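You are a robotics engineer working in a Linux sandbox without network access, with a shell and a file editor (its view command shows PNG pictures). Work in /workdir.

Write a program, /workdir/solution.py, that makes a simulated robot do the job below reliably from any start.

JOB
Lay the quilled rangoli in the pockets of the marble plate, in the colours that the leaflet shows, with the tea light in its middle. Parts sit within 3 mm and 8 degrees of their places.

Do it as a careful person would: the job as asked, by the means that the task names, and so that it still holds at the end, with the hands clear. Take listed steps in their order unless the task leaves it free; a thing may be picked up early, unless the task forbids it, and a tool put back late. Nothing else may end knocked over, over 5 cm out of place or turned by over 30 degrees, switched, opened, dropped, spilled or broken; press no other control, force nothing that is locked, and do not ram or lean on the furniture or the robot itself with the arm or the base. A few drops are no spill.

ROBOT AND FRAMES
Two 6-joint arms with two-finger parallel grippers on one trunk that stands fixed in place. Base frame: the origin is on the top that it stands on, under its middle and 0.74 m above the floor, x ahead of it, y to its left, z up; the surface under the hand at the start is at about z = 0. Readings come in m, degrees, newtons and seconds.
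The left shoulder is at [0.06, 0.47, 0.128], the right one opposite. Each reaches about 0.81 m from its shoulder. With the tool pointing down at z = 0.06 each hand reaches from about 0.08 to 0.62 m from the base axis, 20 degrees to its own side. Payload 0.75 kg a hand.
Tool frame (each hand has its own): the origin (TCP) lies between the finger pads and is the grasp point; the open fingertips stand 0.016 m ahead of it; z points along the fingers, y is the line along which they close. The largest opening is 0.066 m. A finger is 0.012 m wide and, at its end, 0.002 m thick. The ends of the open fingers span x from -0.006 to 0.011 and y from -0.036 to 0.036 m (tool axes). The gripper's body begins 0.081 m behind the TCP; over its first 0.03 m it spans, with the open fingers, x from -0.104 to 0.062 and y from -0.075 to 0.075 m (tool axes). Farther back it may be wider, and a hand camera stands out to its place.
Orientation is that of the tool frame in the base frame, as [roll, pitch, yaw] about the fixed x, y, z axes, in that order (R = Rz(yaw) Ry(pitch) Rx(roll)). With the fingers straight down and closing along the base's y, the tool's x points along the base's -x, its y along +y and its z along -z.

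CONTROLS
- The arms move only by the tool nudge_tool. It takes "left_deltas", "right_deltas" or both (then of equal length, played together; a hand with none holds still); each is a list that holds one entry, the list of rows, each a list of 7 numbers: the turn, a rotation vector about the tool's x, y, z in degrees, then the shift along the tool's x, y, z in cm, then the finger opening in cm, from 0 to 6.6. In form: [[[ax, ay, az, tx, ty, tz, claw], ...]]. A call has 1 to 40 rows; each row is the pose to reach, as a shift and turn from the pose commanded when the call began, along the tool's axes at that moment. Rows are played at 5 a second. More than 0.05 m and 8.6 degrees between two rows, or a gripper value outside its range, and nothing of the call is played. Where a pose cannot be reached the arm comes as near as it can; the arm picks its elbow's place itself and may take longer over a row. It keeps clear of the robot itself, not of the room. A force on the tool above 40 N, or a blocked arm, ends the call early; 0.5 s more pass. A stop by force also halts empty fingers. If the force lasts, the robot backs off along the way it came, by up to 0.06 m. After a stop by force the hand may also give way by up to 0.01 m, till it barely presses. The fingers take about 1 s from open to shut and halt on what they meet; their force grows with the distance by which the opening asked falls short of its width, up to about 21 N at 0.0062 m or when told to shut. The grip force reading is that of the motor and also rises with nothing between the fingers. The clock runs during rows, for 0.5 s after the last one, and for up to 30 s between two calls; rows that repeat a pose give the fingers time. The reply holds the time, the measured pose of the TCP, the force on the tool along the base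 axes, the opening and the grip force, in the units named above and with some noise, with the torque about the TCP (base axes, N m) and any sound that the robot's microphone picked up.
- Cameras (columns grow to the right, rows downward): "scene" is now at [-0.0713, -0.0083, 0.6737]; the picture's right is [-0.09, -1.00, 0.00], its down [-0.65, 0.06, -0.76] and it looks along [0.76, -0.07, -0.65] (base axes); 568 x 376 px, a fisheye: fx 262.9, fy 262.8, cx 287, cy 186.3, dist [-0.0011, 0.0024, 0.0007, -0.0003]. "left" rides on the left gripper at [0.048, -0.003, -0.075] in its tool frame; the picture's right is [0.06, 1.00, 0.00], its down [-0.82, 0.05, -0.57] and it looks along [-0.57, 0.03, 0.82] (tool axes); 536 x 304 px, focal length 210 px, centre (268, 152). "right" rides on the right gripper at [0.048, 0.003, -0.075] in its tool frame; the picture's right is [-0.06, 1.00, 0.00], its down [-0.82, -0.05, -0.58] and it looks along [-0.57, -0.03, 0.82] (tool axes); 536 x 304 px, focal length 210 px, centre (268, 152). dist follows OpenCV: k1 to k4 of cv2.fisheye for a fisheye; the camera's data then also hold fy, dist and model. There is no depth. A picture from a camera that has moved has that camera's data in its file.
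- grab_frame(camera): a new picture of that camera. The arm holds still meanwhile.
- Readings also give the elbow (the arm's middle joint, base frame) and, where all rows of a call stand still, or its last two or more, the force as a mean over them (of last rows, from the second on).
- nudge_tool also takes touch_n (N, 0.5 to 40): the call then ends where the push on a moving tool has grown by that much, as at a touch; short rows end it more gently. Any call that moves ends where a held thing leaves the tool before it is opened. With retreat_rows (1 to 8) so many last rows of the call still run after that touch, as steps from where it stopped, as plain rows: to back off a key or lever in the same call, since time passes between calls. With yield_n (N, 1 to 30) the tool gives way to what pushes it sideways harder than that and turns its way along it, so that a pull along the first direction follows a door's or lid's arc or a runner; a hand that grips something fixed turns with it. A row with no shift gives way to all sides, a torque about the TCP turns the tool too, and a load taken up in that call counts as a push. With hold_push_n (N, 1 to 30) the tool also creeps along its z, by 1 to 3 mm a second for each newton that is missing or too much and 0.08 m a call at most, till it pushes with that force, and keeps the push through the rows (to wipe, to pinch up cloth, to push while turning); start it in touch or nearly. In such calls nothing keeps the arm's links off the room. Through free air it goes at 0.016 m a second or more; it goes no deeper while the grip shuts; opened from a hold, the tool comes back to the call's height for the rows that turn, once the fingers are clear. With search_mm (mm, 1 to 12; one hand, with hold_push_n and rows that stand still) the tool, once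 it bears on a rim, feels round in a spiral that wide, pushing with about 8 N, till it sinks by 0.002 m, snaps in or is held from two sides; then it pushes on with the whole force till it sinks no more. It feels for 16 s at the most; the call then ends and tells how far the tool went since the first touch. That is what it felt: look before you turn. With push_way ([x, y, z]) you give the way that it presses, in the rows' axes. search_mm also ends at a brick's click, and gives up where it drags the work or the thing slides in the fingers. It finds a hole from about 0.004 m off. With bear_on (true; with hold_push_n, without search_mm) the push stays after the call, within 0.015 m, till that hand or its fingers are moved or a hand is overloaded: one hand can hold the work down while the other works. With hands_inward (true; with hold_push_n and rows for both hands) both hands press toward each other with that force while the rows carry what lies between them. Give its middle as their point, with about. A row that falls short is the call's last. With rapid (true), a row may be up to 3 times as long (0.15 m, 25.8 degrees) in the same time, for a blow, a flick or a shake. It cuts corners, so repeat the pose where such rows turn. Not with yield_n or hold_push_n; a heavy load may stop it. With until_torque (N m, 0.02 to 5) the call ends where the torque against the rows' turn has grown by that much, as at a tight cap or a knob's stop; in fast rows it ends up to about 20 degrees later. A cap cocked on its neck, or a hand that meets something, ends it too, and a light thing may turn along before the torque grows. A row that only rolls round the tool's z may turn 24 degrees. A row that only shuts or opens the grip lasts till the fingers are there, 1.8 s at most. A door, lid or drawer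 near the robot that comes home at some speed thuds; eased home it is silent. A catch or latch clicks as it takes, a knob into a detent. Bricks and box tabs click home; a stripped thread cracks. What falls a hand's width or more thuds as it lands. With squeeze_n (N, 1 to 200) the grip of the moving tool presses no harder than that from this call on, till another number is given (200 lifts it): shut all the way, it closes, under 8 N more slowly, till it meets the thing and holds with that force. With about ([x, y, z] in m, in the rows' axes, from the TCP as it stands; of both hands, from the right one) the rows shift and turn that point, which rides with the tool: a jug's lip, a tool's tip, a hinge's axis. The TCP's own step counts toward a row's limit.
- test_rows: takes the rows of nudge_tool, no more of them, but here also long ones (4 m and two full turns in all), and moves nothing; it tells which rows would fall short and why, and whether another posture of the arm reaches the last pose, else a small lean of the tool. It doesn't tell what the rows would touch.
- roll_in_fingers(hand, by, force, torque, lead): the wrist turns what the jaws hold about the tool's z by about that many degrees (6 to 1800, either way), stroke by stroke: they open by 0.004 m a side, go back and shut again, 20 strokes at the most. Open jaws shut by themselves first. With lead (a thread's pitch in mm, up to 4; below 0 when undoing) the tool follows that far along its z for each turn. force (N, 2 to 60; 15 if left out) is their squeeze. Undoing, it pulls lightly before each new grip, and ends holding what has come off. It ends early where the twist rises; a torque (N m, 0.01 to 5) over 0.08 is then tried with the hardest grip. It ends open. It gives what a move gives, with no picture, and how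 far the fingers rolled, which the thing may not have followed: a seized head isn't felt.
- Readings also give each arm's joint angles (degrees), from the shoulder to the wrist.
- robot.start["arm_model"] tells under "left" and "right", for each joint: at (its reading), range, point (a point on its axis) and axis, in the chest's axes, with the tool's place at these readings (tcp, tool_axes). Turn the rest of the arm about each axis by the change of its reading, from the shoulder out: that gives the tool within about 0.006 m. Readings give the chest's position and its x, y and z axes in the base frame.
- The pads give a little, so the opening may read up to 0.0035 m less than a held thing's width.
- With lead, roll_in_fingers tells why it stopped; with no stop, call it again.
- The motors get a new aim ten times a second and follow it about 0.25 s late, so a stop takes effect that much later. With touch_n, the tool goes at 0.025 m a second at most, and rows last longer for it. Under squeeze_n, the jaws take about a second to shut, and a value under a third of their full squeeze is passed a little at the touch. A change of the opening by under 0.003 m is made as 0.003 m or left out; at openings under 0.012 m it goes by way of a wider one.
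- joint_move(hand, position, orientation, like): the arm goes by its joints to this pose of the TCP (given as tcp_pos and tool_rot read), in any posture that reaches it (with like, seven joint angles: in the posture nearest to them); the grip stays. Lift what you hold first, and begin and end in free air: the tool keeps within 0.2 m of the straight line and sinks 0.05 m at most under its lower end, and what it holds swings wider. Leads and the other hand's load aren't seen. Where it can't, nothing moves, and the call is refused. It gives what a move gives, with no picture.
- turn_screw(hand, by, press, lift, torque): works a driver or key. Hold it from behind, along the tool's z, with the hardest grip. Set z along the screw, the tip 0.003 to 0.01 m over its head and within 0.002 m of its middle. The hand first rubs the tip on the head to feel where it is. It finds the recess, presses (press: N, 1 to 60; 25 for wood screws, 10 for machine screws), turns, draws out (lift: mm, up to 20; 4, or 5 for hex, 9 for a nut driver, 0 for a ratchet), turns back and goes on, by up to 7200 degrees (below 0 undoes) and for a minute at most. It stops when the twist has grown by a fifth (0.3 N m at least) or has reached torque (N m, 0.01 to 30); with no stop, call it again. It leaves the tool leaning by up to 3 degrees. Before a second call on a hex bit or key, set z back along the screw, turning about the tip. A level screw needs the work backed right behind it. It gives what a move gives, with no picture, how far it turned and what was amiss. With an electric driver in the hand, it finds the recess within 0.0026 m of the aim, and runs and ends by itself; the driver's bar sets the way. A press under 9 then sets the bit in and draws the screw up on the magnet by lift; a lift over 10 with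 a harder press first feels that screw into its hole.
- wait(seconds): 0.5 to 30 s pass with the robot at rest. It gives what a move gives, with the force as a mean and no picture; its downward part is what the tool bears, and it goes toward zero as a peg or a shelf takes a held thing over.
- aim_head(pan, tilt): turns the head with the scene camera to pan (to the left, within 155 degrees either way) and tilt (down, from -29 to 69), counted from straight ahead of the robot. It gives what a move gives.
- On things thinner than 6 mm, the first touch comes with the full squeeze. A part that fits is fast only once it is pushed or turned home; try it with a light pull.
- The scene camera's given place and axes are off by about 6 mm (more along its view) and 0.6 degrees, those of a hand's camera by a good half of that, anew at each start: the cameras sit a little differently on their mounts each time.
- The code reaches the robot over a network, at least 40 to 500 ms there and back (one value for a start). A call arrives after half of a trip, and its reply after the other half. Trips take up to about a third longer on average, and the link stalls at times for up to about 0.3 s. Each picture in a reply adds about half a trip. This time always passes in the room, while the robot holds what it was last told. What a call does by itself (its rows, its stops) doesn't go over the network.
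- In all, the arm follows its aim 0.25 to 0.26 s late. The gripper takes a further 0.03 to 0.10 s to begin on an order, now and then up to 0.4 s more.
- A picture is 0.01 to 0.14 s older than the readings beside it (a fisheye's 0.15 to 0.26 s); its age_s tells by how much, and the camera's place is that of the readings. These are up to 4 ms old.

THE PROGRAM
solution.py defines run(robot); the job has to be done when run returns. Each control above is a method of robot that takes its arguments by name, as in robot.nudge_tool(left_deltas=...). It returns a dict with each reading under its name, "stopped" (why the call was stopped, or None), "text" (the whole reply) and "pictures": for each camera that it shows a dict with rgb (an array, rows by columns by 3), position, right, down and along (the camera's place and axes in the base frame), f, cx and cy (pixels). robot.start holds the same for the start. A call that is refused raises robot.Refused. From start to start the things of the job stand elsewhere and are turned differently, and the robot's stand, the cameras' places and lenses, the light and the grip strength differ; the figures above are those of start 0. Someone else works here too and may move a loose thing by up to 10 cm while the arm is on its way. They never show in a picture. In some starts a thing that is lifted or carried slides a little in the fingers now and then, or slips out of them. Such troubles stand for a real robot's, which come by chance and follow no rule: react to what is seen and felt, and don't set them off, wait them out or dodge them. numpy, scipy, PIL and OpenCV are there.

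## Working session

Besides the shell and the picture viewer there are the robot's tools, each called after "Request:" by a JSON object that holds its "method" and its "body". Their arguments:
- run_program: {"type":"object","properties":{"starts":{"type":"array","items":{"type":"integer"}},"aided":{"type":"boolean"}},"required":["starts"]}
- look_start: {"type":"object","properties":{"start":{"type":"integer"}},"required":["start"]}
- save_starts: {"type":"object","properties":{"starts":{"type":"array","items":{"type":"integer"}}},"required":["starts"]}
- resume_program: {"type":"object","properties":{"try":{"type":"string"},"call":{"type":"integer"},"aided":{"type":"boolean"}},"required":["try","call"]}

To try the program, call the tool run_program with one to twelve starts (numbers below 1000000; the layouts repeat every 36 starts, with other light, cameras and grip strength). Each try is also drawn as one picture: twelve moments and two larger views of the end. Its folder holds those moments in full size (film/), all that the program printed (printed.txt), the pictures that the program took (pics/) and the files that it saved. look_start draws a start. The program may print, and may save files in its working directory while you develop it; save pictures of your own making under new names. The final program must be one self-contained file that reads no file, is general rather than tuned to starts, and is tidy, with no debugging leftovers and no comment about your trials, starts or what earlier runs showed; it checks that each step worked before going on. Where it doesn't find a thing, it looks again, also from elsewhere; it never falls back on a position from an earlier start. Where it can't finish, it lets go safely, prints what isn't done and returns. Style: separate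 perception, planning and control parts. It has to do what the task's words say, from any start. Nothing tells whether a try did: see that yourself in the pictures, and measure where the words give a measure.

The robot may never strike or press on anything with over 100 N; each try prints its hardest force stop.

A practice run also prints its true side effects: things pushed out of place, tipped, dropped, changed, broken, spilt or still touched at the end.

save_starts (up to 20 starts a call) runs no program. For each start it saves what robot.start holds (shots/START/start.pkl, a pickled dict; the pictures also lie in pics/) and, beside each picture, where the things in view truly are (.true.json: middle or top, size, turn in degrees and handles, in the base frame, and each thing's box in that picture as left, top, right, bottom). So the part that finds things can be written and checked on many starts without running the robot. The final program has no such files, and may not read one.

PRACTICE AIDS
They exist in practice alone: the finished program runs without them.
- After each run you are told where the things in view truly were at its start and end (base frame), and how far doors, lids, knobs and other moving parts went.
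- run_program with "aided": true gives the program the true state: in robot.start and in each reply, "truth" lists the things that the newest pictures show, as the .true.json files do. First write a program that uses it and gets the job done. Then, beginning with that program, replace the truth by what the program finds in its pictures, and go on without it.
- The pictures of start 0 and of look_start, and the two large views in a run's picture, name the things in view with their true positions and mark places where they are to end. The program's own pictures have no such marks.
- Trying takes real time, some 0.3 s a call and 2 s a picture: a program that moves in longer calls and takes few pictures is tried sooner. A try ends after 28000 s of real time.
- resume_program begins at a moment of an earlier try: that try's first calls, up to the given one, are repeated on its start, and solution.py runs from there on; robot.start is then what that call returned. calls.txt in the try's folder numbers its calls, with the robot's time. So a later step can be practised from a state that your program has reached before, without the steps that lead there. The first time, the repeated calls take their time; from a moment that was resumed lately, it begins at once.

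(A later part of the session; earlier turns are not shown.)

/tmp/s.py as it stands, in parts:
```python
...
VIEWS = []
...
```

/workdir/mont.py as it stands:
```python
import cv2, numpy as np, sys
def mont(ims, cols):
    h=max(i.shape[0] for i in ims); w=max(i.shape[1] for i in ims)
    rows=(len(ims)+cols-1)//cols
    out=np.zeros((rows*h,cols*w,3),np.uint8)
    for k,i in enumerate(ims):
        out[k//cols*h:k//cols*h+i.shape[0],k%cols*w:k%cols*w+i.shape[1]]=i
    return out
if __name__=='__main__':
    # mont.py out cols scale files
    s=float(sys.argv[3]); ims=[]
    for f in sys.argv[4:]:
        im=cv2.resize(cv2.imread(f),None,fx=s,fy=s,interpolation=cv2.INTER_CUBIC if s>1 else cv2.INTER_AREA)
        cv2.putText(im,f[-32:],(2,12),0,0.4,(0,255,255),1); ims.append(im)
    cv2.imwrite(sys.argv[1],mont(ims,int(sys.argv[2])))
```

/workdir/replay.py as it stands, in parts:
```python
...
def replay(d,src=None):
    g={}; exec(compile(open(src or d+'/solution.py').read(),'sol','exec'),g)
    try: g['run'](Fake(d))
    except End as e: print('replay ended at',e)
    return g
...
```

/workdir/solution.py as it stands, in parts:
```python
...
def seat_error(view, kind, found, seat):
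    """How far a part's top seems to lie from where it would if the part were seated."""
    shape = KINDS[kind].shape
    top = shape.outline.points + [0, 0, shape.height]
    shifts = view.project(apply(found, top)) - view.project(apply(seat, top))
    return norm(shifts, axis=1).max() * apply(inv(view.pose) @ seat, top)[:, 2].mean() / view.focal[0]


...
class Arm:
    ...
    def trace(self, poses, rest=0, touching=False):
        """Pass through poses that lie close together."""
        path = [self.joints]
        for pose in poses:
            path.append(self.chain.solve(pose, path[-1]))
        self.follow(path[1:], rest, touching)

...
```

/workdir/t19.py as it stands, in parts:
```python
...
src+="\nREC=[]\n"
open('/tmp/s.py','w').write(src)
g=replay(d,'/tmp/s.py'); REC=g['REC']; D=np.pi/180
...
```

```bash
cd /workdir && cat src/6_job.py
```

```text
# ------------------------------------------------------------------------------- the job

class Failure(Exception):
    """The job cannot go on."""


ROUGH = spread(8 * MM, 10 * MM, 3 * DEG, 3 * DEG)
WIDE_SEARCH = (10, 7, 5, 3, 2, 1.5, 1.5)
# Views of the plate for calibrating: distance, turn from the arm's direction, lean.
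CALIBRATION_VIEWS = [(0.27, 0, 0), (0.24, 85, 15), (0.17, 40, -15), (0.17, -40, 20), (0.22, -90, -10)]
# Spots of the table's left half to look at for parts; those of the right half mirror them.
NEAR_SPOTS = [(0.24, 0.5), (0.42, 0.48), (0.4, 0.26), (0.2, 0.26)]
FAR_SPOTS = [(0.13, 0.05), (0.28, 0.05), (0.43, 0.05), (0.52, 0.38), (0.45, 0.66), (0.25, 0.68)]
RELAY_SPOTS = [(x, y) for y in (0, 0.06, -0.06, 0.12, -0.12, 0.18, -0.18) for x in (0.17, 0.125)]


class Bench:
    """Both arms and what their cameras and the head's have found out about the table."""

    def __init__(self, robot):
        self.robot = robot
        self.chains = {hand: Chain(robot.start, hand) for hand in ("left", "right")}
        self.arms = {hand: Arm(robot, hand, chain) for hand, chain in self.chains.items()}
        self.planner = Planner(self.chains)
        self.busy = None           # the arm that is not parked
        self.plate = None
        self.filled = []           # pockets that hold their part
        self.loose = []            # parts seen lying about
        self.mistaken = []         # sightings that were no part on a closer look

    def travel(self, arm, goal, rest=0):
        """Move through the air, after the other arm has made way."""
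        if self.busy not in (None, arm):
            self.park()
        self.busy = arm
        arm.follow(self.planner.route(arm.hand, arm.joints, goal), rest)

    def rise(self, arm, height=CARRY):
        """Take the hand straight up until its fingertips are that high."""
        way = height + 6 * MM - apply(arm.pose, TIPS)[2]
        if way > 3 * MM:
            arm.line(self.planner.within_reach(arm.hand, raised(arm.pose, way)))

    def park(self):
        if self.busy:
            self.travel(self.busy, self.planner.parking(self.busy.hand))
        self.busy = None

    def arm_for(self, spot):
        """The arm on the spot's side; near the middle, the one that is out already."""
        if self.busy and abs(spot[1]) < 0.08:
            return self.busy
        return self.arms["left" if spot[1] > 0 else "right"]

    def hide_filled(self, view):
        for pocket in self.filled:
            view.hide_part(pocket.kind, self.plate @ pocket.seat)

    def overview(self):
        """The head camera's view, with the arms out of the way, and the plate in it."""
        self.park()
        for pan, tilt in ((0, 55), (0, 45), (20, 60), (-20, 60)):
            self.robot.aim_head(pan=pan, tilt=tilt)
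            self.robot.wait(seconds=0.5)
            picture = self.robot.grab_frame(camera="scene")["pictures"]["scene"]
            view = View(picture, camera_pose(picture))
            VIEWS.append(view)  #D
            score, plate = match_plate(view, (0.3, 0), 0.24)
            log('overview', score, twist(plate) * U)  #D
            if score > 0.45:
                view.balance(marble_colour(view, plate))
                return view, plate
        raise Failure("the plate is not to be seen")

    def sight_plate(self, arm, near):
        """Look, and find the plate without trusting the arm's readings much."""
        view = arm.look()
        _, rough = match_plate(view, near[:2, 3], 0.07)
        rough = level(*rough[:3, 3], yaw_of(near) + wrap(yaw_of(rough) - yaw_of(near), 60 * DEG))
        for pocket in self.filled:
            view.hide_part(pocket.kind, rough @ pocket.seat)
        fit = fit_plate(view, rough, ROUGH, self.filled, WIDE_SEARCH)
        log('sight', arm.hand, fit.count, fit.share, fit.swell, twist(inv(near) @ fit.pose) * U)  #D
        if fit.count < 60 or fit.share < 0.6:
            return None
        if not self.filled:
            arm.white = marble_colour(view, fit.pose)
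        return Sighting(arm.chain, arm.readings, inv(view.pose) @ fit.pose, fit.information)

    def plate_view(self, arm, plate, distance, turn, lean):
        way = plate[:3, 3] - arm.chain.shoulder
        return self.planner.viewpoint(arm.hand, plate[:3, 3], distance,
                                      np.arctan2(way[1], way[0]) + turn * DEG, lean * DEG, 45 * MM)

    def calibrate(self, guess):
        """Learn both arms' errors from views of the plate; tells whether these agreed."""
        chains, sightings, plate = list(self.chains.values()), [], guess
        for arm in self.arms.values():
            way = guess[:3, 3] - arm.chain.shoulder
            heading = np.arctan2(way[1], way[0])
            aside = guess[:3, 3] - way * [1, 1, 0] * (1 - 0.3 / norm(way[:2]))
            views = [self.plate_view(arm, guess, *view) for view in CALIBRATION_VIEWS]
            views += [tool_at(aside + [0, 0, 0.2], heading - 60 * DEG, 0),
                      tool_at(aside + [0, 0, 0.1], heading, 0)]
            for pose in views:
                self.travel(arm, self.planner.within_reach(arm.hand, pose, 30 * MM), STILL + 1)
                sighting = self.sight_plate(arm, plate)
                if sighting:
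                    sightings.append(sighting)
                    plate, worst = calibrate(chains, sightings, guess)
                    if worst > 3 * MM:
                        return False
            if sum(s.chain is arm.chain for s in sightings) < 4:
                return False
        log('calib', worst * 1000, twist(plate) * U, *[c.errors / ERROR_SPREAD for c in self.chains.values()])  #D
        self.plate = plate
        return True

    def prepare(self):
        """Park the arms, find plate and leaflet, and calibrate while the plate lies still."""
        for arm in self.arms.values():
            arm.line(self.planner.parking(arm.hand))
            arm.anchor()
        view, seen = self.overview()
        for _ in range(5):
            self.planner.set_leaflet(find_leaflet(view, seen))
            agreed, before = self.calibrate(seen), seen
            if not agreed:
                for chain in self.chains.values():
                    chain.errors = np.zeros(12)
            view, seen = self.overview()
            if agreed and apart(seen, before) < 7 * MM:
                view.pose = level(*(self.plate - seen)[:2, 3]) @ view.pose
                self.planner.set_leaflet(find_leaflet(view, self.plate))
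                return
        raise Failure("the arms cannot be calibrated on the plate")

    def see_plate(self, view):
        """The plate's pose as this close view shows it; None if it is not where it was."""
        self.hide_filled(view)
        fit = fit_plate(view, self.plate, 16 * MODEL_NOISE, self.filled, (8, 5, 3, 2, 1.5, 1.5))
        log('plate', fit.count, fit.share, fit.swell, twist(inv(self.plate) @ fit.pose) * U)  #D
        if fit.count < 15 or fit.share < 0.75:
            return None
        self.plate = level(*fit.pose[:2, 3], PLATE_TOP, yaw_of(fit.pose))
        return fit.pose

    def find_plate_again(self):
        """Find the plate after it was moved; the colours laid so far tell its turn."""
        view, seen = self.overview()
        turn = wrap(yaw_of(self.plate) - yaw_of(seen), 60 * DEG)
        nearest = level(*seen[:3, 3], yaw_of(self.plate) - turn)
        plate = max((nearest, nearest @ level(yaw=np.copysign(60 * DEG, turn))), key=lambda pose: round(
            np.nansum([colour_share(view, p.kind, pose @ p.seat) for p in self.filled[1:]])))
        arm = self.arm_for(plate[:2, 3])
        for view in CALIBRATION_VIEWS:
            self.travel(arm, self.plate_view(arm, plate, *view), STILL)
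            sighting = self.sight_plate(arm, plate)
            if sighting:
                plate = arm.chain.camera(sighting.readings) @ sighting.plate
                break
        self.plate = level(*plate[:2, 3], PLATE_TOP, yaw_of(plate))

    def note(self, part):
        """Keep a part in mind, in place of earlier sightings of it."""
        self.forget(part)
        self.loose.append(part)

    def forget(self, part):
        self.loose = [old for old in self.loose if not same_part(old, part)]

    def look_for_parts(self, arm, spot, turn=0.0):
        """Look down on a spot of the table; notes and gives the loose parts that are new."""
        arm.claw = OPEN
        self.travel(arm, self.planner.viewpoint(arm.hand, (*spot, 0), 0.3, turn, 16 * DEG), STILL)
        view, new = arm.look(), []
        self.hide_filled(view)
        view.hide(leaflet_corners(*self.planner.leaflet), 2)
        for kind in {pocket.kind for pocket in POCKETS if pocket not in self.filled}:
            for part in find_parts(view, kind):
                twins = [old for old in self.loose + self.mistaken if same_part(old, part)]
                if self.planner.in_work_area(part.pose[:3, 3]) and all(t.score < part.score for t in twins):
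                    self.note(part)
                    new += [] if twins else [part]
        log('looked', spot, *[f'{p.kind} {p.score:.2f}@{p.pose[0,3]:.3f},{p.pose[1,3]:.3f}' for p in new])  #D
        return new

    def survey(self, spots, turn=0.0, wanted=None):
        """Look at spots on both sides, or only until a new part of the wanted kind shows."""
        for arm in sorted(self.arms.values(), key=lambda arm: arm is not self.busy):
            side = np.sign(arm.chain.shoulder[1])
            for x, y in spots:
                new = self.look_for_parts(arm, (x, y * side), turn * side)
                if any(part.kind == wanted and part.score > LIKELY for part in new):
                    return

    def search_near(self, kind, pose):
        """Look for a part that was moved or fell, around the place where it last was."""
        arm = self.busy or self.arm_for(pose[:2, 3])
        for ahead in (0.04, 0.14, -0.06):
            new = self.look_for_parts(arm, (max(pose[0, 3] + ahead, 0.13), pose[1, 3]))
            if any(part.kind == kind and part.score > LIKELY for part in new):
                return

    def candidates(self, kind, count):
        """The loose parts of a kind to use next; one that lies on the plate has to go first."""
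        def known(least):
            parts = [part for part in self.loose if part.kind == kind and part.score > least]
            parts.sort(key=lambda part: -part.score)
            return [part for part in parts if on_plate(part.pose, self.plate)][:1] or parts[:count]

        for spots, turn in ((NEAR_SPOTS + FAR_SPOTS, 0), (NEAR_SPOTS + FAR_SPOTS, -70 * DEG)):
            if known(0):
                break
            self.survey(spots, turn, kind)
        return known(LIKELY) or known(0)[:1]

    def inspect(self, arm, part, covariance=None):
        """Find a loose part in a close view; gives it and its pose's covariance, or None twice."""
        view, shape = arm.look(), KINDS[part.kind].shape
        self.hide_filled(view)
        rough = match_part(view, part.kind, view.colour(part.kind), part.pose[:3, 3], 20 * MM)
        start = part.pose
        if covariance is None or apart(rough.pose, part.pose) > 4 * MM:
            laid = on_plate(rough.pose, self.plate)
            ground = PLATE_TOP - MM if laid else ground_under(view, rough)
            rough = match_part(view, part.kind, view.colour(part.kind),
                               np.r_[rough.pose[:2, 3], ground], 10 * MM)
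            start = rough.pose
            covariance = spread(4 * MM, (1.5 if laid else 0.4) * MM, 0.2 * DEG,
                                10 * DEG if shape.period else DEG)
        fit = fit_part(view, part.kind, start, covariance)
        log('inspect', part.kind, rough.score, fit.count, fit.share, fit.swell, twist(fit.pose) * U)  #D
        if rough.score < 0.65 or fit.share < 0.6:
            return None, None
        found = Part(part.kind, fit.pose, rough.score)
        others = [(self.plate @ pocket.seat, pocket.kind) for pocket in self.filled]
        others += [(old.pose, old.kind) for old in self.loose if old.score > LIKELY]
        outlines = [apply(pose, KINDS[kind].shape.outline.points) for pose, kind in others
                    if 18 * MM < apart(pose, fit.pose) < 0.09]
        crowd = np.vstack([crowd_around(view, found), *outlines])
        drift = spread(0.15 * MM, 0.15 * MM, 0, 0.1 * DEG)
        return found._replace(crowd=crowd), inv(inv(covariance) + fit.information) + drift


LIKELY = 0.63              # a sighting with this score is a part almost for sure


def same_part(one, other):
    return one.kind == other.kind and apart(one.pose, other.pose) < 22 * MM


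# A part in the hand: as it lay before, its pose in the tool's frame, and the move under way.
Load = namedtuple("Load", "part held move")


class Job:
    """Takes the parts to their pockets one by one, and mends what goes wrong on the way."""

    def __init__(self, robot):
        self.bench = Bench(robot)
        self.planner = self.bench.planner
        self.load = None

    def close_in(self, arm, part, move):
        """Lower the open hand over a part in two looks; gives the part if the move still suits."""
        bench, shape, planned, covariance = self.bench, KINDS[part.kind].shape, part, None
        bench.forget(part)
        arm.claw = OPEN
        for height, go in ((CARRY, bench.travel), (18 * MM, Arm.line)):
            tool = grip_on(part.pose, shape, move.pick_turn, move.lean)
            go(arm, self.planner.within_reach(arm.hand, raised(tool, height)), STILL)
            part, covariance = bench.inspect(arm, part, covariance)
            if part is None:
                bench.rise(arm)
                if planned.score < LIKELY:
                    bench.mistaken.append(planned._replace(score=LIKELY))
                else:
                    bench.search_near(planned.kind, planned.pose)
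                return None
            turned = wrap(yaw_of(part.pose) - yaw_of(planned.pose))
            if shape is LEAF and abs(turned) > 90 * DEG:
                part, turned = part._replace(pose=part.pose @ level(yaw=np.pi)), wrap(turned, np.pi)
                covariance = covariance * np.outer(*[[-1, -1, 1, -1, -1, 1]] * 2)
            cramped = planned.crowd is None and room_beside(part, move.pick_turn) < FINGER_ROOM + 2 * MM
            log('room', room_beside(part, move.pick_turn) * 1000)  #D
            if cramped or abs(turned) > 20 * DEG or apart(part.pose, planned.pose) > 15 * MM:
                bench.note(part)
                bench.rise(arm)
                return None
        return part

    def grip(self, arm, shape, tool, gap):
        """Lower the fingers beside a part and shut them; tells whether they hold it."""
        arm.claw = min(shape.width + 2 * gap, OPEN)
        arm.settle(raised(tool, 12 * MM), gap / 4, 3 * MM, 3)
        if arm.settle(tool, 1.2 * MM, 0.7 * MM):
            arm.set_claw(0)
        log('grip', arm.opening * 1000, twist(inv(tool) @ arm.pose) * U)  #D
        return arm.holds(shape)

    def let_go(self, arm, shape):
        arm.set_claw(shape.width + 12 * MM)
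        self.load = None
        arm.line(raised(arm.pose, 16 * MM))

    def draw_clear(self, arm, part, move):
        """Pinch a part above the tray's rim and shift it to where the fingers have room."""
        shape = KINDS[part.kind].shape
        tool = grip_on(part.pose, shape, move.pick_turn, 0)
        height = max(TRAY_RIM + MM - apply(tool, TIPS)[2], 0)
        for _ in range(4):
            if self.grip(arm, shape, raised(tool, height), 6 * MM):
                shift, start = way_out(part), arm.pose
                arm.settle(raised(start, 4 * MM), 3 * MM, 1.5 * MM, 2)
                arm.line(raised(shift @ start, 4 * MM))
                arm.line(raised(shift @ start, MM), STILL)
                part = part._replace(pose=shift @ part.pose)
                self.let_go(arm, shape)
                break
            height += 0.8 * MM * np.sign(arm.opening - shape.width)
            self.let_go(arm, shape)
        self.bench.note(part._replace(crowd=None))

    def pick(self, part, move):
        """Grip a loose part and lift it; tells whether it is in the hand."""
        arm, shape = self.bench.arms[move.hand], KINDS[part.kind].shape
        part = self.close_in(arm, part, move)
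        if part is None:
            return False
        room = room_beside(part, move.pick_turn)
        tool = grip_on(part.pose, shape, move.pick_turn, move.lean)
        if room < FINGER_ROOM and not on_plate(part.pose, self.bench.plate):
            self.draw_clear(arm, part, move)
        elif self.grip(arm, shape, tool, np.clip(room - 5.5 * MM, 3 * MM, 7 * MM)):
            held = inv(arm.pose) @ part.pose
            held[1, 3] = 0
            self.load = Load(part, held, move)
        else:
            self.let_go(arm, shape)
            self.bench.note(part._replace(crowd=None))
        self.bench.rise(arm)
        if self.load and not arm.holds(shape):
            raise Interrupted("the part has left the fingers")
        return self.load is not None

    def put_down(self, arm, goal, turn):
        """Set the part in the hand down on open ground."""
        part, held, move = self.load
        shape = KINDS[part.kind].shape
        tool = grip_on(goal, shape, turn, move.lean)
        self.bench.travel(arm, self.planner.within_reach(arm.hand, raised(tool, CARRY)))
        arm.settle(raised(tool, 6 * MM), 2 * MM, 2 * MM, 2)
        arm.line(raised(tool, -MM), STILL, touching=True)
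        self.let_go(arm, shape)
        self.bench.note(Part(part.kind, goal, part.score))
        self.bench.rise(arm)

    def put_back(self, arm):
        self.bench.rise(arm)
        self.put_down(arm, self.load.part.pose, self.load.move.pick_turn)

    def line_up(self, arm, pocket):
        """Look at the part in the hand and at its pocket; gives the seat, or None."""
        part, held, _ = self.load
        view, shape = arm.look(), KINDS[part.kind].shape
        slip = spread(1.5 * MM, 0.5 * MM, DEG, 4 * DEG if shape.period else 0.1 * DEG)
        fit = fit_part(view, part.kind, arm.pose @ held, slip, (12, 8, 5, 3, 2, 2))
        log('held', fit.count, fit.share, fit.swell, twist(inv(arm.pose @ held) @ fit.pose) * U, 'y', (inv(arm.pose) @ fit.pose)[1, 3] * 1000, 'w', arm.opening * 1000)  #D
        if not arm.holds(shape):
            raise Interrupted("the part has left the fingers")
        if fit.share > 0.5:
            self.load = self.load._replace(held=inv(arm.pose) @ fit.pose)
        view.hide_part(part.kind, arm.pose @ self.load.held)
        seat = self.see_seat(view, pocket)
        if seat is None:
            return None
        turn = yaw_of(inv(seat) @ arm.pose @ self.load.held)
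        return seat @ level(yaw=turn - (wrap(turn, shape.period) if shape.period else 0))

    def see_seat(self, view, pocket):
        """Where a view shows a pocket's floor; the tea light's is found from the holder."""
        hidden = view.hidden.copy()
        plate = self.bench.see_plate(view)
        view.hidden = hidden
        if plate is None or pocket.edge:
            return None if plate is None else plate @ pocket.seat
        seat = plate @ POCKETS[0].seat
        fit = fit_part(view, "holder", seat, spread(0.6 * MM, 0.1 * MM, 0.1 * DEG, 0.1 * DEG),
                       sunk=POCKET_DEPTH)
        log('holder', fit.count, fit.share, fit.swell, twist(inv(seat) @ fit.pose) * U)  #D
        return fit.pose @ inv(POCKETS[0].seat) @ pocket.seat

    def insert(self, arm, seat, depth):
        """Lower the part into its pocket, circling on the edge if need be; gives its height."""
        tool = seat @ inv(self.load.held)

        def offset():
            return twist(inv(seat) @ arm.pose @ self.load.held)

        arm.line(raised(tool, depth + 7 * MM), STILL)
        log('  down', offset() * U)  #D
        for height in (3.5 * MM, 2 * MM, 1.5 * MM):
            arm.line(raised(tool, min(offset()[2], depth + height)), STILL)
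            log('  trim', offset() * U)  #D
            if norm(offset()[:2]) < 0.4 * MM and offset()[2] < depth + 3 * MM:
                break
        middle = np.zeros(2)
        for radius in np.array([0, 0.5, 1, 1.4, 1.8, 2.4]) * MM:
            sunk = depth - 4.5 * MM - min(radius, MM)
            angles = np.linspace(0, 2 * np.pi, 12, endpoint=False) if radius else []
            ring = [level(*(middle + radius * np.array([np.cos(a), np.sin(a)])), sunk,
                          1.5 * DEG * np.sin(2 * a)) for a in angles] + [level(*middle, sunk)]
            arm.trace([seat @ step @ inv(self.load.held) for step in ring], STILL, touching=True)
            log('  circle' if radius else '  press', offset() * U, middle * 1000)  #D
            if offset()[2] < depth - 3 * MM:
                break
            middle = np.clip(middle - 0.7 * offset()[:2], -4 * MM, 4 * MM)
        if MM < offset()[2] < depth - 3 * MM:
            arm.line(raised(tool, -MM), STILL, touching=True)
            log('  home', offset() * U)  #D
        return offset()[2]

    def check(self, arm, pocket):
        """Look aslant at the part just laid; it counts as laid only if it sits in its pocket."""
        bench, kind = self.bench, pocket.kind
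        arm.claw = OPEN
        if kind == "tea light":
            bench.rise(arm, 65 * MM)
        back = level(*(35 * MM * arm.pose[:2, 0]), 12 * MM)
        arm.line(self.planner.within_reach(arm.hand, back @ arm.pose), STILL)
        view = arm.look()
        bench.filled.append(pocket)
        seat = self.see_seat(view, pocket)
        bench.filled.remove(pocket)
        if seat is None:
            bench.rise(arm)
            bench.find_plate_again()
            return bench.search_near(kind, bench.plate @ pocket.seat)
        shape = KINDS[kind].shape
        fit = fit_part(view, kind, seat, spread(2 * MM, MM, DEG, 4 * DEG if shape.period else 0.1 * DEG),
                       (8, 6, 4, 2.5, 2, 2), pocket.depth)
        error = seat_error(view, kind, fit.pose, seat)
        log('CHECK', kind, fit.count, fit.share, fit.swell, twist(inv(seat) @ fit.pose) * U, 'error', error * 1000)  #D
        bench.rise(arm)
        if fit.share > 0.6 and error < 2.4 * MM:
            bench.filled.append(pocket)
        else:
            bench.note(Part(kind, raised(fit.pose, pocket.depth), 1.0))

    def place(self, arm, pocket):
        """Lay the part in the hand in its pocket."""
        bench, move, shape = self.bench, self.load.move, KINDS[pocket.kind].shape
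        tool = grip_on(bench.plate @ pocket.seat, shape, move.place_turn, move.lean)
        hover = raised(tool, pocket.depth + 17 * MM)
        bench.travel(arm, self.planner.within_reach(arm.hand, raised(hover, 30 * MM)))
        for _ in range(3):
            arm.line(hover, STILL)
            seat = self.line_up(arm, pocket)
            if seat is None:
                self.put_back(arm)
                return bench.find_plate_again()
            height = self.insert(arm, seat, pocket.depth)
            if height < 1.5 * MM:
                break
            if height > pocket.depth + 1.5 * MM:
                self.load = self.load._replace(held=self.load.held @ level(z=pocket.depth - height))
        self.let_go(arm, shape)
        self.check(arm, pocket)

    def transfer(self, parts, pockets):
        """Take one of the parts to one of the pockets, or to where a hand can take it on."""
        bench = self.bench
        part, pocket, move = self.planner.assign(parts, pockets, bench.plate)
        stopover = None
        if move.hand is None:
            view, _ = bench.overview()
            spots = [spot for spot in RELAY_SPOTS if is_bare(view, spot, 36 * MM)]
            stopover, move = self.planner.relay(part, pocket, bench.plate, spots[:6])
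        log('==', part.kind, part.pose[:3, 3] * 1000, 'pocket', POCKETS.index(pocket), move.hand, move.cost, move.lean / DEG, 'relay' * (stopover is not None))  #D
        if move.hand is None:
            bench.forget(part)
            bench.mistaken.append(part._replace(score=1.0))
        elif self.pick(part, move):
            if stopover is None:
                self.place(bench.arms[move.hand], pocket)
            else:
                self.put_down(bench.arms[move.hand], stopover, move.place_turn)

    def recover(self, kind):
        """After an interrupted move: get clear, and set down or find what was in the hand."""
        bench, arm = self.bench, self.bench.busy
        for _ in range(3):
            try:
                if self.load and not arm.holds(KINDS[self.load.part.kind].shape):
                    self.load = None
                if not self.load and arm.claw == 0:
                    arm.set_claw(arm.opening + 15 * MM)
                where = arm.pose
                bench.rise(arm, CARRY + 15 * MM)
                arm.anchor()
                return self.put_back(arm) if self.load else bench.search_near(kind, where)
            except Interrupted:
                continue
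        raise Failure("the arm keeps being stopped")

    def do_step(self, step):
        kind = step[0].kind
        for _ in range(8 + 4 * len(step)):
            pockets = [pocket for pocket in step if pocket not in self.bench.filled]
            try:
                parts = pockets and self.bench.candidates(kind, len(pockets))
                if not parts:
                    return
                self.transfer(parts, pockets)
            except Interrupted as stop:
                log('INTERRUPTED', stop, self.bench.busy.opening * 1000, self.bench.busy.pose[:3, 3] * 1000)  #D
                self.recover(kind)

    def do(self):
        self.bench.prepare()
        self.bench.survey(NEAR_SPOTS)
        for step in STEPS:
            if step[0].edge or POCKETS[0] in self.bench.filled:
                self.do_step(step)
        self.bench.park()


def run(robot):
    job = Job(robot)
    job.do()
    print("missing:", [pocket.kind for pocket in POCKETS if pocket not in job.bench.filled])
```

```bash
cd /workdir && cat src/dbg.py src/exp2.py build.py summ.py ov.py replay.py; ls runs
```

```text
import pickle, time, traceback
VIEWS = []
U = np.r_[[1000] * 3, [1 / DEG] * 3]
np.set_printoptions(precision=2, suppress=True, linewidth=220)
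LINES = []
CALLS = []


def log(*a):
    LINES.append(f'[{len(CALLS)}|v{len(VIEWS)-1}] ' + ' '.join(f'{x:.2f}' if isinstance(x, float) else str(x) for x in a))


class Rec:
    def __init__(s, robot):
        s.r = robot; s.start = robot.start; s.Refused = robot.Refused

    def __getattr__(s, n):
        def f(**k):
            try:
                r = getattr(s.r, n)(**k)
            except s.Refused as e:
                CALLS.append((n, k, str(e))); log('REFUSED', n, e); raise
            CALLS.append((n, k, r))
            if r.get('stopped'): log('STOPPED', r['stopped'])
            return r
        return f


_run = run


def run(robot):
    t0 = time.process_time()
    try:
        _run(Rec(robot))
    except Exception:
        LINES.append(traceback.format_exc()); print(LINES[-1])
    finally:
        if type(robot).__name__ != 'Fake':
            pickle.dump((robot.start, CALLS), open('log.pkl', 'wb'))
            open('trace.txt', 'w').write('\n'.join(LINES) + '\n')
            print('cpu', round(time.process_time() - t0), 'calls', len(CALLS), 'views', len(VIEWS))


_ins, _chk = Job.insert, Job.check
SEEN = set()
RNG = np.random.default_rng(1)


def bad_insert(self, arm, seat, depth):
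    key = tuple(np.round(seat[:3, 3] / 0.012))
    if any(norm(seat[:3, 3] - s) < 0.005 for s in map(np.array, SEEN)):
        return _ins(self, arm, seat, depth)
    SEEN.add(tuple(seat[:3, 3]))
    a = RNG.uniform(0, 7); r = RNG.uniform(1.2, 2.5) * MM
    tool = seat @ level(r * np.cos(a), r * np.sin(a), 0, RNG.normal() * 2 * DEG) @ inv(self.load.held)
    arm.settle(raised(tool, depth + 3 * MM), 0.6 * MM, 2 * MM, 3)
    arm.line(raised(tool, depth - 1.5 * MM), STILL, touching=True)
    log('BAD', twist(inv(seat) @ arm.pose @ self.load.held) * U)
    return 0


def chk(self, arm, pocket):
    n = len(CALLS)
    _chk(self, arm, pocket)
    r = [c[2] for c in CALLS[n:] if c[0] == 'grab_frame'][0]
    p = (self.bench.plate @ pocket.seat)[:2, 3]
    for t in r['truth']:
        if 'plate' not in t['name'] and norm(np.array(t['centre'][:2]) - p) < 0.02:
            log('TRUE', t['foot_top_z'], t['tilt'])


Job.insert, Job.check = bad_insert, chk
import sys,re
# build.py [extra] : development build;  build.py final : the clean program
parts=['1_model','2_perception','3_arm','4_planning','5_control','6_job']
src=''.join(open(f'/workdir/src/{n}.py').read() for n in parts)
if sys.argv[1:]==['final']:
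    src=''.join(l for l in src.splitlines(True) if not l.rstrip().endswith('#D'))
else:
    src+=''.join(open(f'/workdir/src/{n}.py').read() for n in sys.argv[1:]+['dbg'])
open('/workdir/solution.py','w').write(src); compile(src,'solution.py','exec')
import sys,re,glob
for d in sum((sorted(glob.glob('runs/'+a+'*')) for a in sys.argv[1:]),[]):
    try: L=open(d+'/trace.txt').read().splitlines()
    except Exception: continue
    out=[]; cur=''
    for l in L:
        m=re.match(r'\[(\d+)\|v(-?\d+)\] (.*)',l)
        if not m: cur+='\n'+l; continue
        n,v,t=m.groups(); t=t.strip(); w=t.replace('[',' ').replace(']',' ').split()
        if w[0]=='calib': cur+=f' calib {w[1]}'
        elif w[0]=='overview': cur+=f' ov{w[1]}'
        elif w[0]=='==':
            out.append(cur); i=w.index('pocket'); cur=f'v{v} {w[1][:3]}>{w[i+1]}{w[i+2][0]} c{float(w[i+3]):.0f}'+(f' L{float(w[i+4]):.0f}' if float(w[i+4]) else '')+(' RELAY' if 'relay' in w else '')
        elif w[0]=='inspect':
            k=2 if w[1]=='holder' else 3
            if float(w[k])<.75 or float(w[k+2])<.8: cur+=f' insp({w[k]},{w[k+2]})'
        elif w[0]=='room' and float(w[1])<12: cur+=f' room{float(w[1]):.0f}'
        elif w[0]=='looked': cur+=' look' if out else ''
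        elif w[0]=='grip': cur+=f' g{float(w[1]):.0f}'
        elif w[0]=='held':
            x=list(map(float,w[4:10]))
            if float(w[2])<.7 or max(abs(x[0]),abs(x[1]))>1.8 or abs(x[5])>3: cur+=f' held({w[2]} {x[0]:.1f},{x[1]:.1f},{x[2]:.1f},{x[5]:.0f})'
        elif w[0]=='plate':
            if float(w[2])<.8 or int(w[1])<30 or max(abs(float(x)) for x in w[4:6])>2: cur+=f' plate({w[1]},{w[2]},{w[4]},{w[5]})'
        elif w[0]=='press': cur+=f' p{float(w[3]):.0f}'
        elif w[0]=='circle': cur+=f'o{float(w[3]):.0f}'
        elif w[0]=='home': cur+=f'h{float(w[3]):.0f}'
        elif w[0]=='CHECK': cur+=f' e{float(w[-1]):.1f}'
        elif w[0].isupper(): cur+=' '+t[:150]
    out.append(cur); print('##',d); print(' | '.join(out))
# ov.py run scale box views...   (uses the run's own solution.py unless SRC is set)
from replay import *
import cv2
from mont import mont
g=replay('runs/'+sys.argv[1],os.environ.get('SRC')); V=g['VIEWS']; sc=int(sys.argv[2]); box=None if sys.argv[3]=='-' else eval(sys.argv[3])
ims=[overlay(V[int(i)],sc,box) for i in sys.argv[4:]]
for im,i in zip(ims,sys.argv[4:]): cv2.putText(im,i,(2,14),0,.5,(0,255,255))
cv2.imwrite('v/a.png',mont(ims,max(1,min(len(ims),1650//ims[0].shape[1]))))
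if os.environ.get('SRC'): open('v/trace.txt','w').write('\n'.join(g['LINES']))
import pickle,sys,os
class End(BaseException): pass
class Fake:
    class Refused(Exception): pass
    replay=True
    def __init__(s,d): s.start,s.calls=pickle.load(open(d+'/log.pkl','rb')); s.i=0
    def __getattr__(s,n):
        def f(**k):
            if s.i>=len(s.calls) or s.calls[s.i][0]!=n: raise End(s.i)
            s.i+=1; r=s.calls[s.i-1][2]
            if isinstance(r,str): raise s.Refused(r)
            return r
        return f
def replay(d,src=None):
    g={}; exec(compile(open(src or d+'/solution.py').read(),'sol','exec'),g)
    try: g['run'](Fake(d))
    except End as e: print('replay ended at',e)
    return g
def overlay(v,scale=2,box=None):
    import cv2,numpy as np
    im=(v.raw[:,:,::-1]*255).astype(np.uint8).copy()
    e=cv2.morphologyEx(v.hidden,cv2.MORPH_GRADIENT,np.ones((2,2),np.uint8))>0; im[e]=(255,255,0)
    im=cv2.resize(im,None,fx=scale,fy=scale,interpolation=cv2.INTER_CUBIC)
    for m,t,g in getattr(v,'dbg',[]):
        for a,b,c in zip(m,t,g):
            cv2.circle(im,tuple((((a+.5)*scale-.5)*16).astype(int)),16,(0,255,0) if c else (0,0,255),-1,cv2.LINE_AA,4)
    if box: im=im[box[1]*scale:box[3]*scale,box[0]*scale:box[2]*scale]
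    return im
002_start1
004_start0
005_start0
005_start12
005_start7
006_start0
006_start7
007_start0
007_start7
008_start0
008_start14
009_start0
009_start14
010_start2
011_start2
012_start0
012_start2
013_start21
```

View /workdir/start0/pics/000_scene.png

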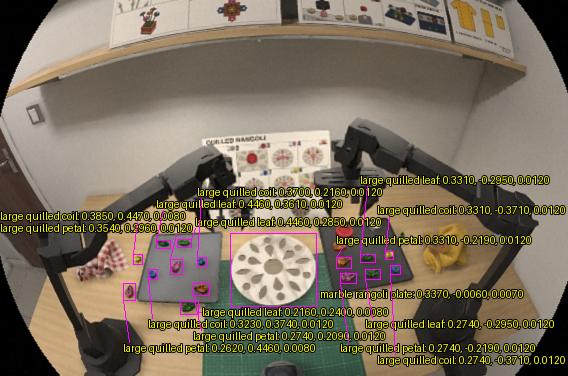

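```bash
cd /workdir && python3 summ.py 012 013; grep -n "CHECK\|TRUE\|BAD" runs/013_start21/trace.txt | cut -c1-170; ls runs/013_start21 runs/012_start0 | head -40
```

```text
## runs/012_start0
 ov0.83 calib 1.02 ov0.82 | v23 hol>0r c0 g55 p-0 e1.0 | v27 pin>2l c0 g26 p2o-1 e1.1 | v31 pin>1l c3 L8 g26 p2o-1 e0.8 | v35 pin>3r c1 g26 p-0 e0.5 | v39 ora>4l c1 g26 p0 e1.6 | v43 ora>6r c1 g26 p0 e1.5 | v47 ora>5r c1 g26 p2o0 e1.5 | v51 gre>8l c0 room3 | v52 gre>8l c0 g18 p2o0 e0.9 | v56 gre>9l c0 g18 p-1 e0.6 | v60 gre>7l c9 room3 room2 g18 | v62 gre>7l c1 g18 p3o-1 e0.5 | v66 gre>10r c0 insp(-0.25,0.00) look | v68 gre>10r c0 g18 p3o0 e0.5 | v72 gre>11r c0 g18 p-1 e1.1 | v76 gre>12r c2 L-8 room10 | v77 gre>12r c4 L-8 room9 room10 g18 p1 e1.1 | v81 blu>14l c0 g22 p1 e0.4 | v85 blu>13l c3 L-15 g22 p-1 e0.6 | v89 blu>15r c0 g22 p-0 e0.7 | v93 yel>16l c0 g22 p3o3o3o3o2 p1 e0.7 | v98 yel>17r c0 g22 p-1 e0.4 | v102 yel>18r c0 g22 p-1 e0.7 | v106 tea>19r c0 g37 held(0.39 -2.1,0.4,0.2,0) p3h-0 e0.7
## runs/012_start2
 ov0.84 calib 1.16 ov0.84 | v23 hol>0r c0 g55 p0 e0.9 | v27 pin>2l c1 insp(-0.16,0.07) look | v29 pin>3l c1 L-8 g26 p2o-1 e2.0 | v33 pin>2l c1 g26 p1o-0 e1.1 | v37 pin>1r c1 g26 p-0 e1.1 | v41 ora>4l c1 g26 p-1 e1.6 | v45 ora>6r c1 g26 p0 e1.8 | v49 ora>5r c1 g26 held(0.66 -0.0,-0.6,0.1,-1) p-0 e1.3 | v53 gre>9l c0 room3 | v54 gre>9l c0 insp(0.73,0.98) g18 p-1 e1.1 | v58 gre>8l c0 g18 p3o3o3o2o2 p-1 e1.3 | v63 gre>7l c8 room3 room2 g18 | v65 gre>7l c0 room3 | v66 gre>7l c8 room3 room2 g18 | v68 gre>7l c0 g18 p2o-1 e0.8 | v72 gre>11r c0 insp(0.65,0.99) look | v75 gre>11r c0 insp(0.66,1.00) g18 p-0 e0.7 | v79 gre>10r c0 g18 p-0 e0.9 | v83 gre>12r c0 g18 p1o-1 e0.4 | v87 blu>14l c0 g22 p-1 e0.9 | v91 blu>13l c1 L-8 g22 p4o4o4o4o-1 e0.5 | v95 blu>15r c0 g22 p-1 e0.4 | v99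 yel>16l c0 g22 p-0 e0.9 | v103 yel>18r c0 g22 p-1 e0.4 | v107 yel>17r c0 insp(0.28,0.19) | v108 yel>17r c0 insp(0.33,0.41) | v109 yel>17r c0 g22 p2o-1 e1.0 | v113 tea>19r c0 g37 held(0.50 -0.8,-0.4,0.4,0) p5h-1 e0.8
## runs/013_start21
 ov0.80 calib 0.90 ov0.80 | v23 hol>0r c0 g55 BAD [-1.25 -1.33  4.08  0.04  0.08  0.82] e1.2 | v27 pin>2l c0 g26 BAD [0.33 0.46 5.48 0.09 0.32 0.95] e0.9 TRUE [0.009, 0.024] 0 | v31 pin>1r c1 g26 BAD [ 1.29  0.86  4.31  0.39 -0.26  0.98] e1.4 TRUE [0.009, 0.029] 7 | v35 pin>3l c7 L15 room1 | v36 pin>3l c15 L15 room1 room0 g25 | v38 pin>3l c7 L15 g26 BAD [ 1.18  0.19  2.47  0.19 -0.25  1.05] e0.5 TRUE [0.009, 0.028] 6 | v42 ora>5r c1 g26 plate(126,1.00,-0.54,2.2) BAD [-1.1   1.86  4.32 -0.21  0.29 -0.9 ] e2.2 | v46 ora>6r c1 g26 BAD [-0.45 -0.8   0.46 -0.61 -0.25 -0.73] e1.1 TRUE [0.009, 0.024] 0 | v50 ora>4r c1 L-8 insp(0.27,0.27) | v51 ora>4l c1 g26 BAD [-0.93  1.8   3.76 -0.1   0.22 -0.04] e1.9 TRUE [0.009, 0.024] 0 | v55 gre>8l c0 g18 BAD [-1.12  1.99  3.33 -0.04  0.04  2.18] e2.4 TRUE [0.007, 0.031] 14 | v59 gre>8l c0 g20 held(0.92 -1.3,-0.0,0.3,-4) p-0 e1.1 TRUE [0.009, 0.024] 0 | v63 gre>9l c0 g18 BAD [ 4.16  0.75  3.67  0.05 -0.01 -0.35] e3.1 TRUE [0.008, 0.032] 11 | v67 gre>9l c0 g19 held(0.88 -2.7,0.0,0.5,-1) p1 e4.1 TRUE [0.007, 0.031] 13 | v71 gre>9l c0 insp(0.85,0.70) g19 held(0.86 -2.7,-0.3,0.5,-8) p-1 e2.4 TRUE [0.009, 0.031] 9 | v75 gre>9l c0 g18 p0 e1.2 TRUE [0.009, 0.024] 0 | v79 gre>7l c5 L8 g18 BAD [-1.87  0.53  3.06 -0.08 -0.13  0.01] e1.9 TRUE [0.008, 0.03] 10 | v83 gre>11r c0 g18 BAD [ 1.22  1.2   3.22  0.02 -0.09 -0.46] e2.1 | v87 gre>10r c0 g18 BAD [ 0.07 -1.86  3.86  0.15 -0.35  1.38] e1.5 TRUE [0.009, 0.024] 0 | v91 gre>12r c1 g18 BAD [-0.94 -0.84  4.73  0.01  0.09  0.11] e1.4 TRUE [0.009, 0.024] 0 | v95 blu>14l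 c0 g22 BAD [ 0.49 -1.52  3.62 -0.09 -0.22 -1.37] e0.7 TRUE [0.007, 0.031] 16 | v99 blu>13l c6 L-21 g22 BAD [-0.03  1.62  3.92 -0.19  0.09 -0.08] e0.6 TRUE [0.009, 0.024] 0 look look look look look look look look look look look look look look look look look look look look | v123 blu>15r c0 g22 BAD [-2.23 -0.38  3.86 -0.26 -0.02 -1.06] e0.4 TRUE [0.007, 0.031] 18 | v127 yel>16l c0 g22 BAD [ 4.27 -1.44  5.2  -0.13 -0.63  0.59] e1.6 TRUE [0.007, 0.033] 23 | v131 yel>16l c0 insp(0.70,1.00) | v132 yel>16l c0 insp(0.75,0.77) insp(0.71,0.53) look | v135 yel>16l c1 insp(0.67,0.95) room7 | v136 yel>16l c0 insp(0.75,0.77) insp(0.70,0.62) g24 held(0.65 -0.7,-0.3,-0.1,0) p3o2o1o1o1 e0.6 TRUE [0.009, 0.024] 0 | v140 yel>18r c0 g22 BAD [-0.25  2.84  3.54  0.07  0.06 -0.97] e0.3 | v144 yel>17r c0 g22 BAD [ 2.53  1.33  3.95 -0.03 -0.14  1.8 ] e0.5 TRUE [0.008, 0.031] 18 | v148 tea>19r c0 g37 BAD [ 0.38  0.7   5.36  0.03 -0.16 -0.79] e0.8
39:[72|v26] BAD [-1.25 -1.33  4.08  0.04  0.08  0.82]
41:[76|v27] CHECK holder 118 0.98 -0.11 [ 0.64 -1.04 -0.03 -2.01 -2.15  0.  ] error 1.25
59:[97|v30] BAD [0.33 0.46 5.48 0.09 0.32 0.95]
61:[101|v31] CHECK pink petal 89 0.93 -0.33 [ 0.13  0.05 -0.32 -0.34  1.57  0.01] error 0.91
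62:[102|v31] TRUE [0.009, 0.024] 0
77:[119|v34] BAD [ 1.29  0.86  4.31  0.39 -0.26  0.98]
79:[123|v35] CHECK pink petal 86 0.90 1.20 [ 1.58  0.2   0.46 -0.34 -1.6   0.31] error 1.38
80:[124|v35] TRUE [0.009, 0.029] 7
108:[157|v41] BAD [ 1.18  0.19  2.47  0.19 -0.25  1.05]
110:[161|v42] CHECK pink petal 91 0.95 0.55 [ 0.01 -0.    0.04  0.24  0.89  0.76] error 0.45
111:[162|v42] TRUE [0.009, 0.028] 6
129:[182|v45] BAD [-1.1   1.86  4.32 -0.21  0.29 -0.9 ]
131:[186|v46] CHECK orange petal 83 0.86 0.45 [-1.16  0.41 -0.1   0.68 -0.88 -2.06] error 2.18
146:[205|v49] BAD [-0.45 -0.8   0.46 -0.61 -0.25 -0.73]
148:[209|v50] CHECK orange petal 88 0.92 -0.54 [ 0.06 -0.32 -0.24  1.02  1.85  0.26] error 1.10
149:[210|v50] TRUE [0.009, 0.024] 0
166:[229|v54] BAD [-0.93  1.8   3.76 -0.1   0.22 -0.04]
168:[233|v55] CHECK orange petal 96 1.00 -0.49 [-0.9   0.22 -0.15 -0.3  -1.69  0.57] error 1.85
169:[234|v55] TRUE [0.009, 0.024] 0
183:[249|v58] BAD [-1.12  1.99  3.33 -0.04  0.04  2.18]
185:[253|v59] CHECK green leaf 85 0.97 0.84 [-0.79 -0.69 -0.06  2.81  0.58  3.12] error 2.43
186:[254|v59] TRUE [0.007, 0.031] 14
203:[274|v63] CHECK green leaf 88 1.00 -0.40 [ 0.58  0.09 -0.87 -0.72 -1.34  0.23] error 1.10
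204:[275|v63] TRUE [0.009, 0.024] 0
221:[293|v66] BAD [ 4.16  0.75  3.67  0.05 -0.01 -0.35]
223:[297|v67] CHECK green leaf 88 1.00 -0.18 [ 2.57  0.38 -0.9   2.56 -0.99  2.93] error 3.08
224:[298|v67] TRUE [0.008, 0.032] 11
241:[318|v71] CHECK green leaf 77 0.88 -0.31 [ 2.74 -0.13 -0.91  2.46 -0.5   6.53] error 4.09
242:[319|v71] TRUE [0.007, 0.031] 13
261:[341|v75] CHECK green leaf 88 1.00 -0.11 [ 1.98 -0.24 -0.84 -0.03 -1.46  2.97] error 2.40
262:[342|v75] TRUE [0.009, 0.031] 9
281:[364|v79] CHECK green leaf 88 1.00 -0.63 [ 0.71  0.07 -0.8  -1.3  -0.65 -0.64] error 1.25
282:[365|v79] TRUE [0.009, 0.024] 0
299:[383|v82] BAD [-1.87  0.53  3.06 -0.08 -0.13  0.01]
301:[387|v83] CHECK green leaf 75 0.85 0.48 [-0.99 -0.38  0.18  2.3   0.05  2.11] error 1.90
302:[388|v83] TRUE [0.008, 0.03] 10
319:[408|v86] BAD [ 1.22  1.2   3.22  0.02 -0.09 -0.46]
321:[412|v87] CHECK green leaf 81 0.92 -0.23 [ 1.1  -0.13 -0.55  2.14 -0.7   3.13] error 2.14
336:[429|v90] BAD [ 0.07 -1.86  3.86  0.15 -0.35  1.38]
338:[433|v91] CHECK green leaf 88 1.00 -0.68 [ 0.9   0.28 -0.98  0.14 -1.53 -1.17] error 1.48
339:[434|v91] TRUE [0.009, 0.024] 0
354:[450|v94] BAD [-0.94 -0.84  4.73  0.01  0.09  0.11]
356:[454|v95] CHECK green leaf 86 0.98 -0.60 [-0.54  0.48 -0.86  0.01  1.29  1.22] error 1.35
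357:[455|v95] TRUE [0.009, 0.024] 0
372:[472|v98] BAD [ 0.49 -1.52  3.62 -0.09 -0.22 -1.37]
374:[476|v99] CHECK blue coil 55 0.86 0.43 [-0.81  0.22  0.17 -0.    0.78  0.  ] error 0.68
375:[477|v99] TRUE [0.007, 0.031] 16
390:[493|v102] BAD [-0.03  1.62  3.92 -0.19  0.09 -0.08]
392:[497|v103] CHECK blue coil 52 0.81 -1.24 [-0.    0.65 -0.27  0.39  0.29 -0.  ] error 0.64
393:[498|v103] TRUE [0.009, 0.024] 0
428:[555|v126] BAD [-2.23 -0.38  3.86 -0.26 -0.02 -1.06]
430:[559|v127] CHECK blue coil 58 0.91 0.33 [ 0.23  0.44 -0.03  0.97 -0.09 -0.  ] error 0.36
431:[560|v127] TRUE [0.007, 0.031] 18
446:[577|v130] BAD [ 4.27 -1.44  5.2  -0.13 -0.63  0.59]
448:[581|v131] CHECK yellow coil 37 0.58 0.84 [-0.91 -1.25  0.23  0.1   0.19 -0.  ] error 1.57
449:[582|v131] TRUE [0.007, 0.033] 23
483:[619|v140] CHECK yellow coil 58 0.91 -0.34 [ 0.41  0.31 -0.2   0.79 -0.01  0.  ] error 0.55
484:[620|v140] TRUE [0.009, 0.024] 0
499:[637|v143] BAD [-0.25  2.84  3.54  0.07  0.06 -0.97]
501:[641|v144] CHECK yellow coil 58 0.91 0.36 [-0.25  0.    0.01 -0.65  0.57  0.  ] error 0.26
514:[656|v147] BAD [ 2.53  1.33  3.95 -0.03 -0.14  1.8 ]
516:[660|v148] CHECK yellow coil 45 0.70 0.29 [-0.53 -0.06  0.11 -0.31  0.4   0.  ] error 0.45
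517:[661|v148] TRUE [0.008, 0.031] 18
535:[679|v151] BAD [ 0.38  0.7   5.36  0.03 -0.16 -0.79]
538:[684|v152] CHECK tea light 88 0.98 0.14 [ 0.12 -0.78  0.06 -1.19  1.26 -0.  ] error 0.76
runs/012_start0:
calls.txt
film
film.png
log.pkl
pics
printed.txt
solution.py
trace.txt

runs/013_start21:
calls.txt
film
film.png
log.pkl
pics
printed.txt
solution.py
trace.txt
```

```bash
cd /workdir && cat > t24.py <<'EOF'
from replay import *
import cv2, numpy as np, pickle
from mont import mont
out=[]
for d in ['runs/013_start21','runs/012_start0','runs/012_start2']:
    src=open(d+'/solution.py').read()
    src=src.replace("        error = seat_error(view, kind, fit.pose, seat)\n","        error = seat_error(view, kind, fit.pose, seat)\n        CHK.append((len(VIEWS)-1, kind, seat, pocket.depth, view.raw, view.pose, view.hidden.copy(), arm.white, view.focal, view.centre))\n")
    src="CHK=[]\n"+src
    open('/tmp/s.py','w').write(src)
    g=replay(d,'/tmp/s.py')
    tilt={}
    for l in open(d+'/trace.txt'):
        if ' TRUE ' in l: tilt[int(l.split('|v')[1].split(']')[0])]=float(l.split()[-1])
    for c in g['CHK']: out.append((d[5:],tilt.get(c[0],0 if '012' in d else -1))+c)
pickle.dump(out,open('chk.pkl','wb')); print(len(out))
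EOF
time python3 t24.py
```

```text
missing: []
missing: []
missing: []
65
real	4m13.039s
user	3m31.356s
sys	0m30.225s
```

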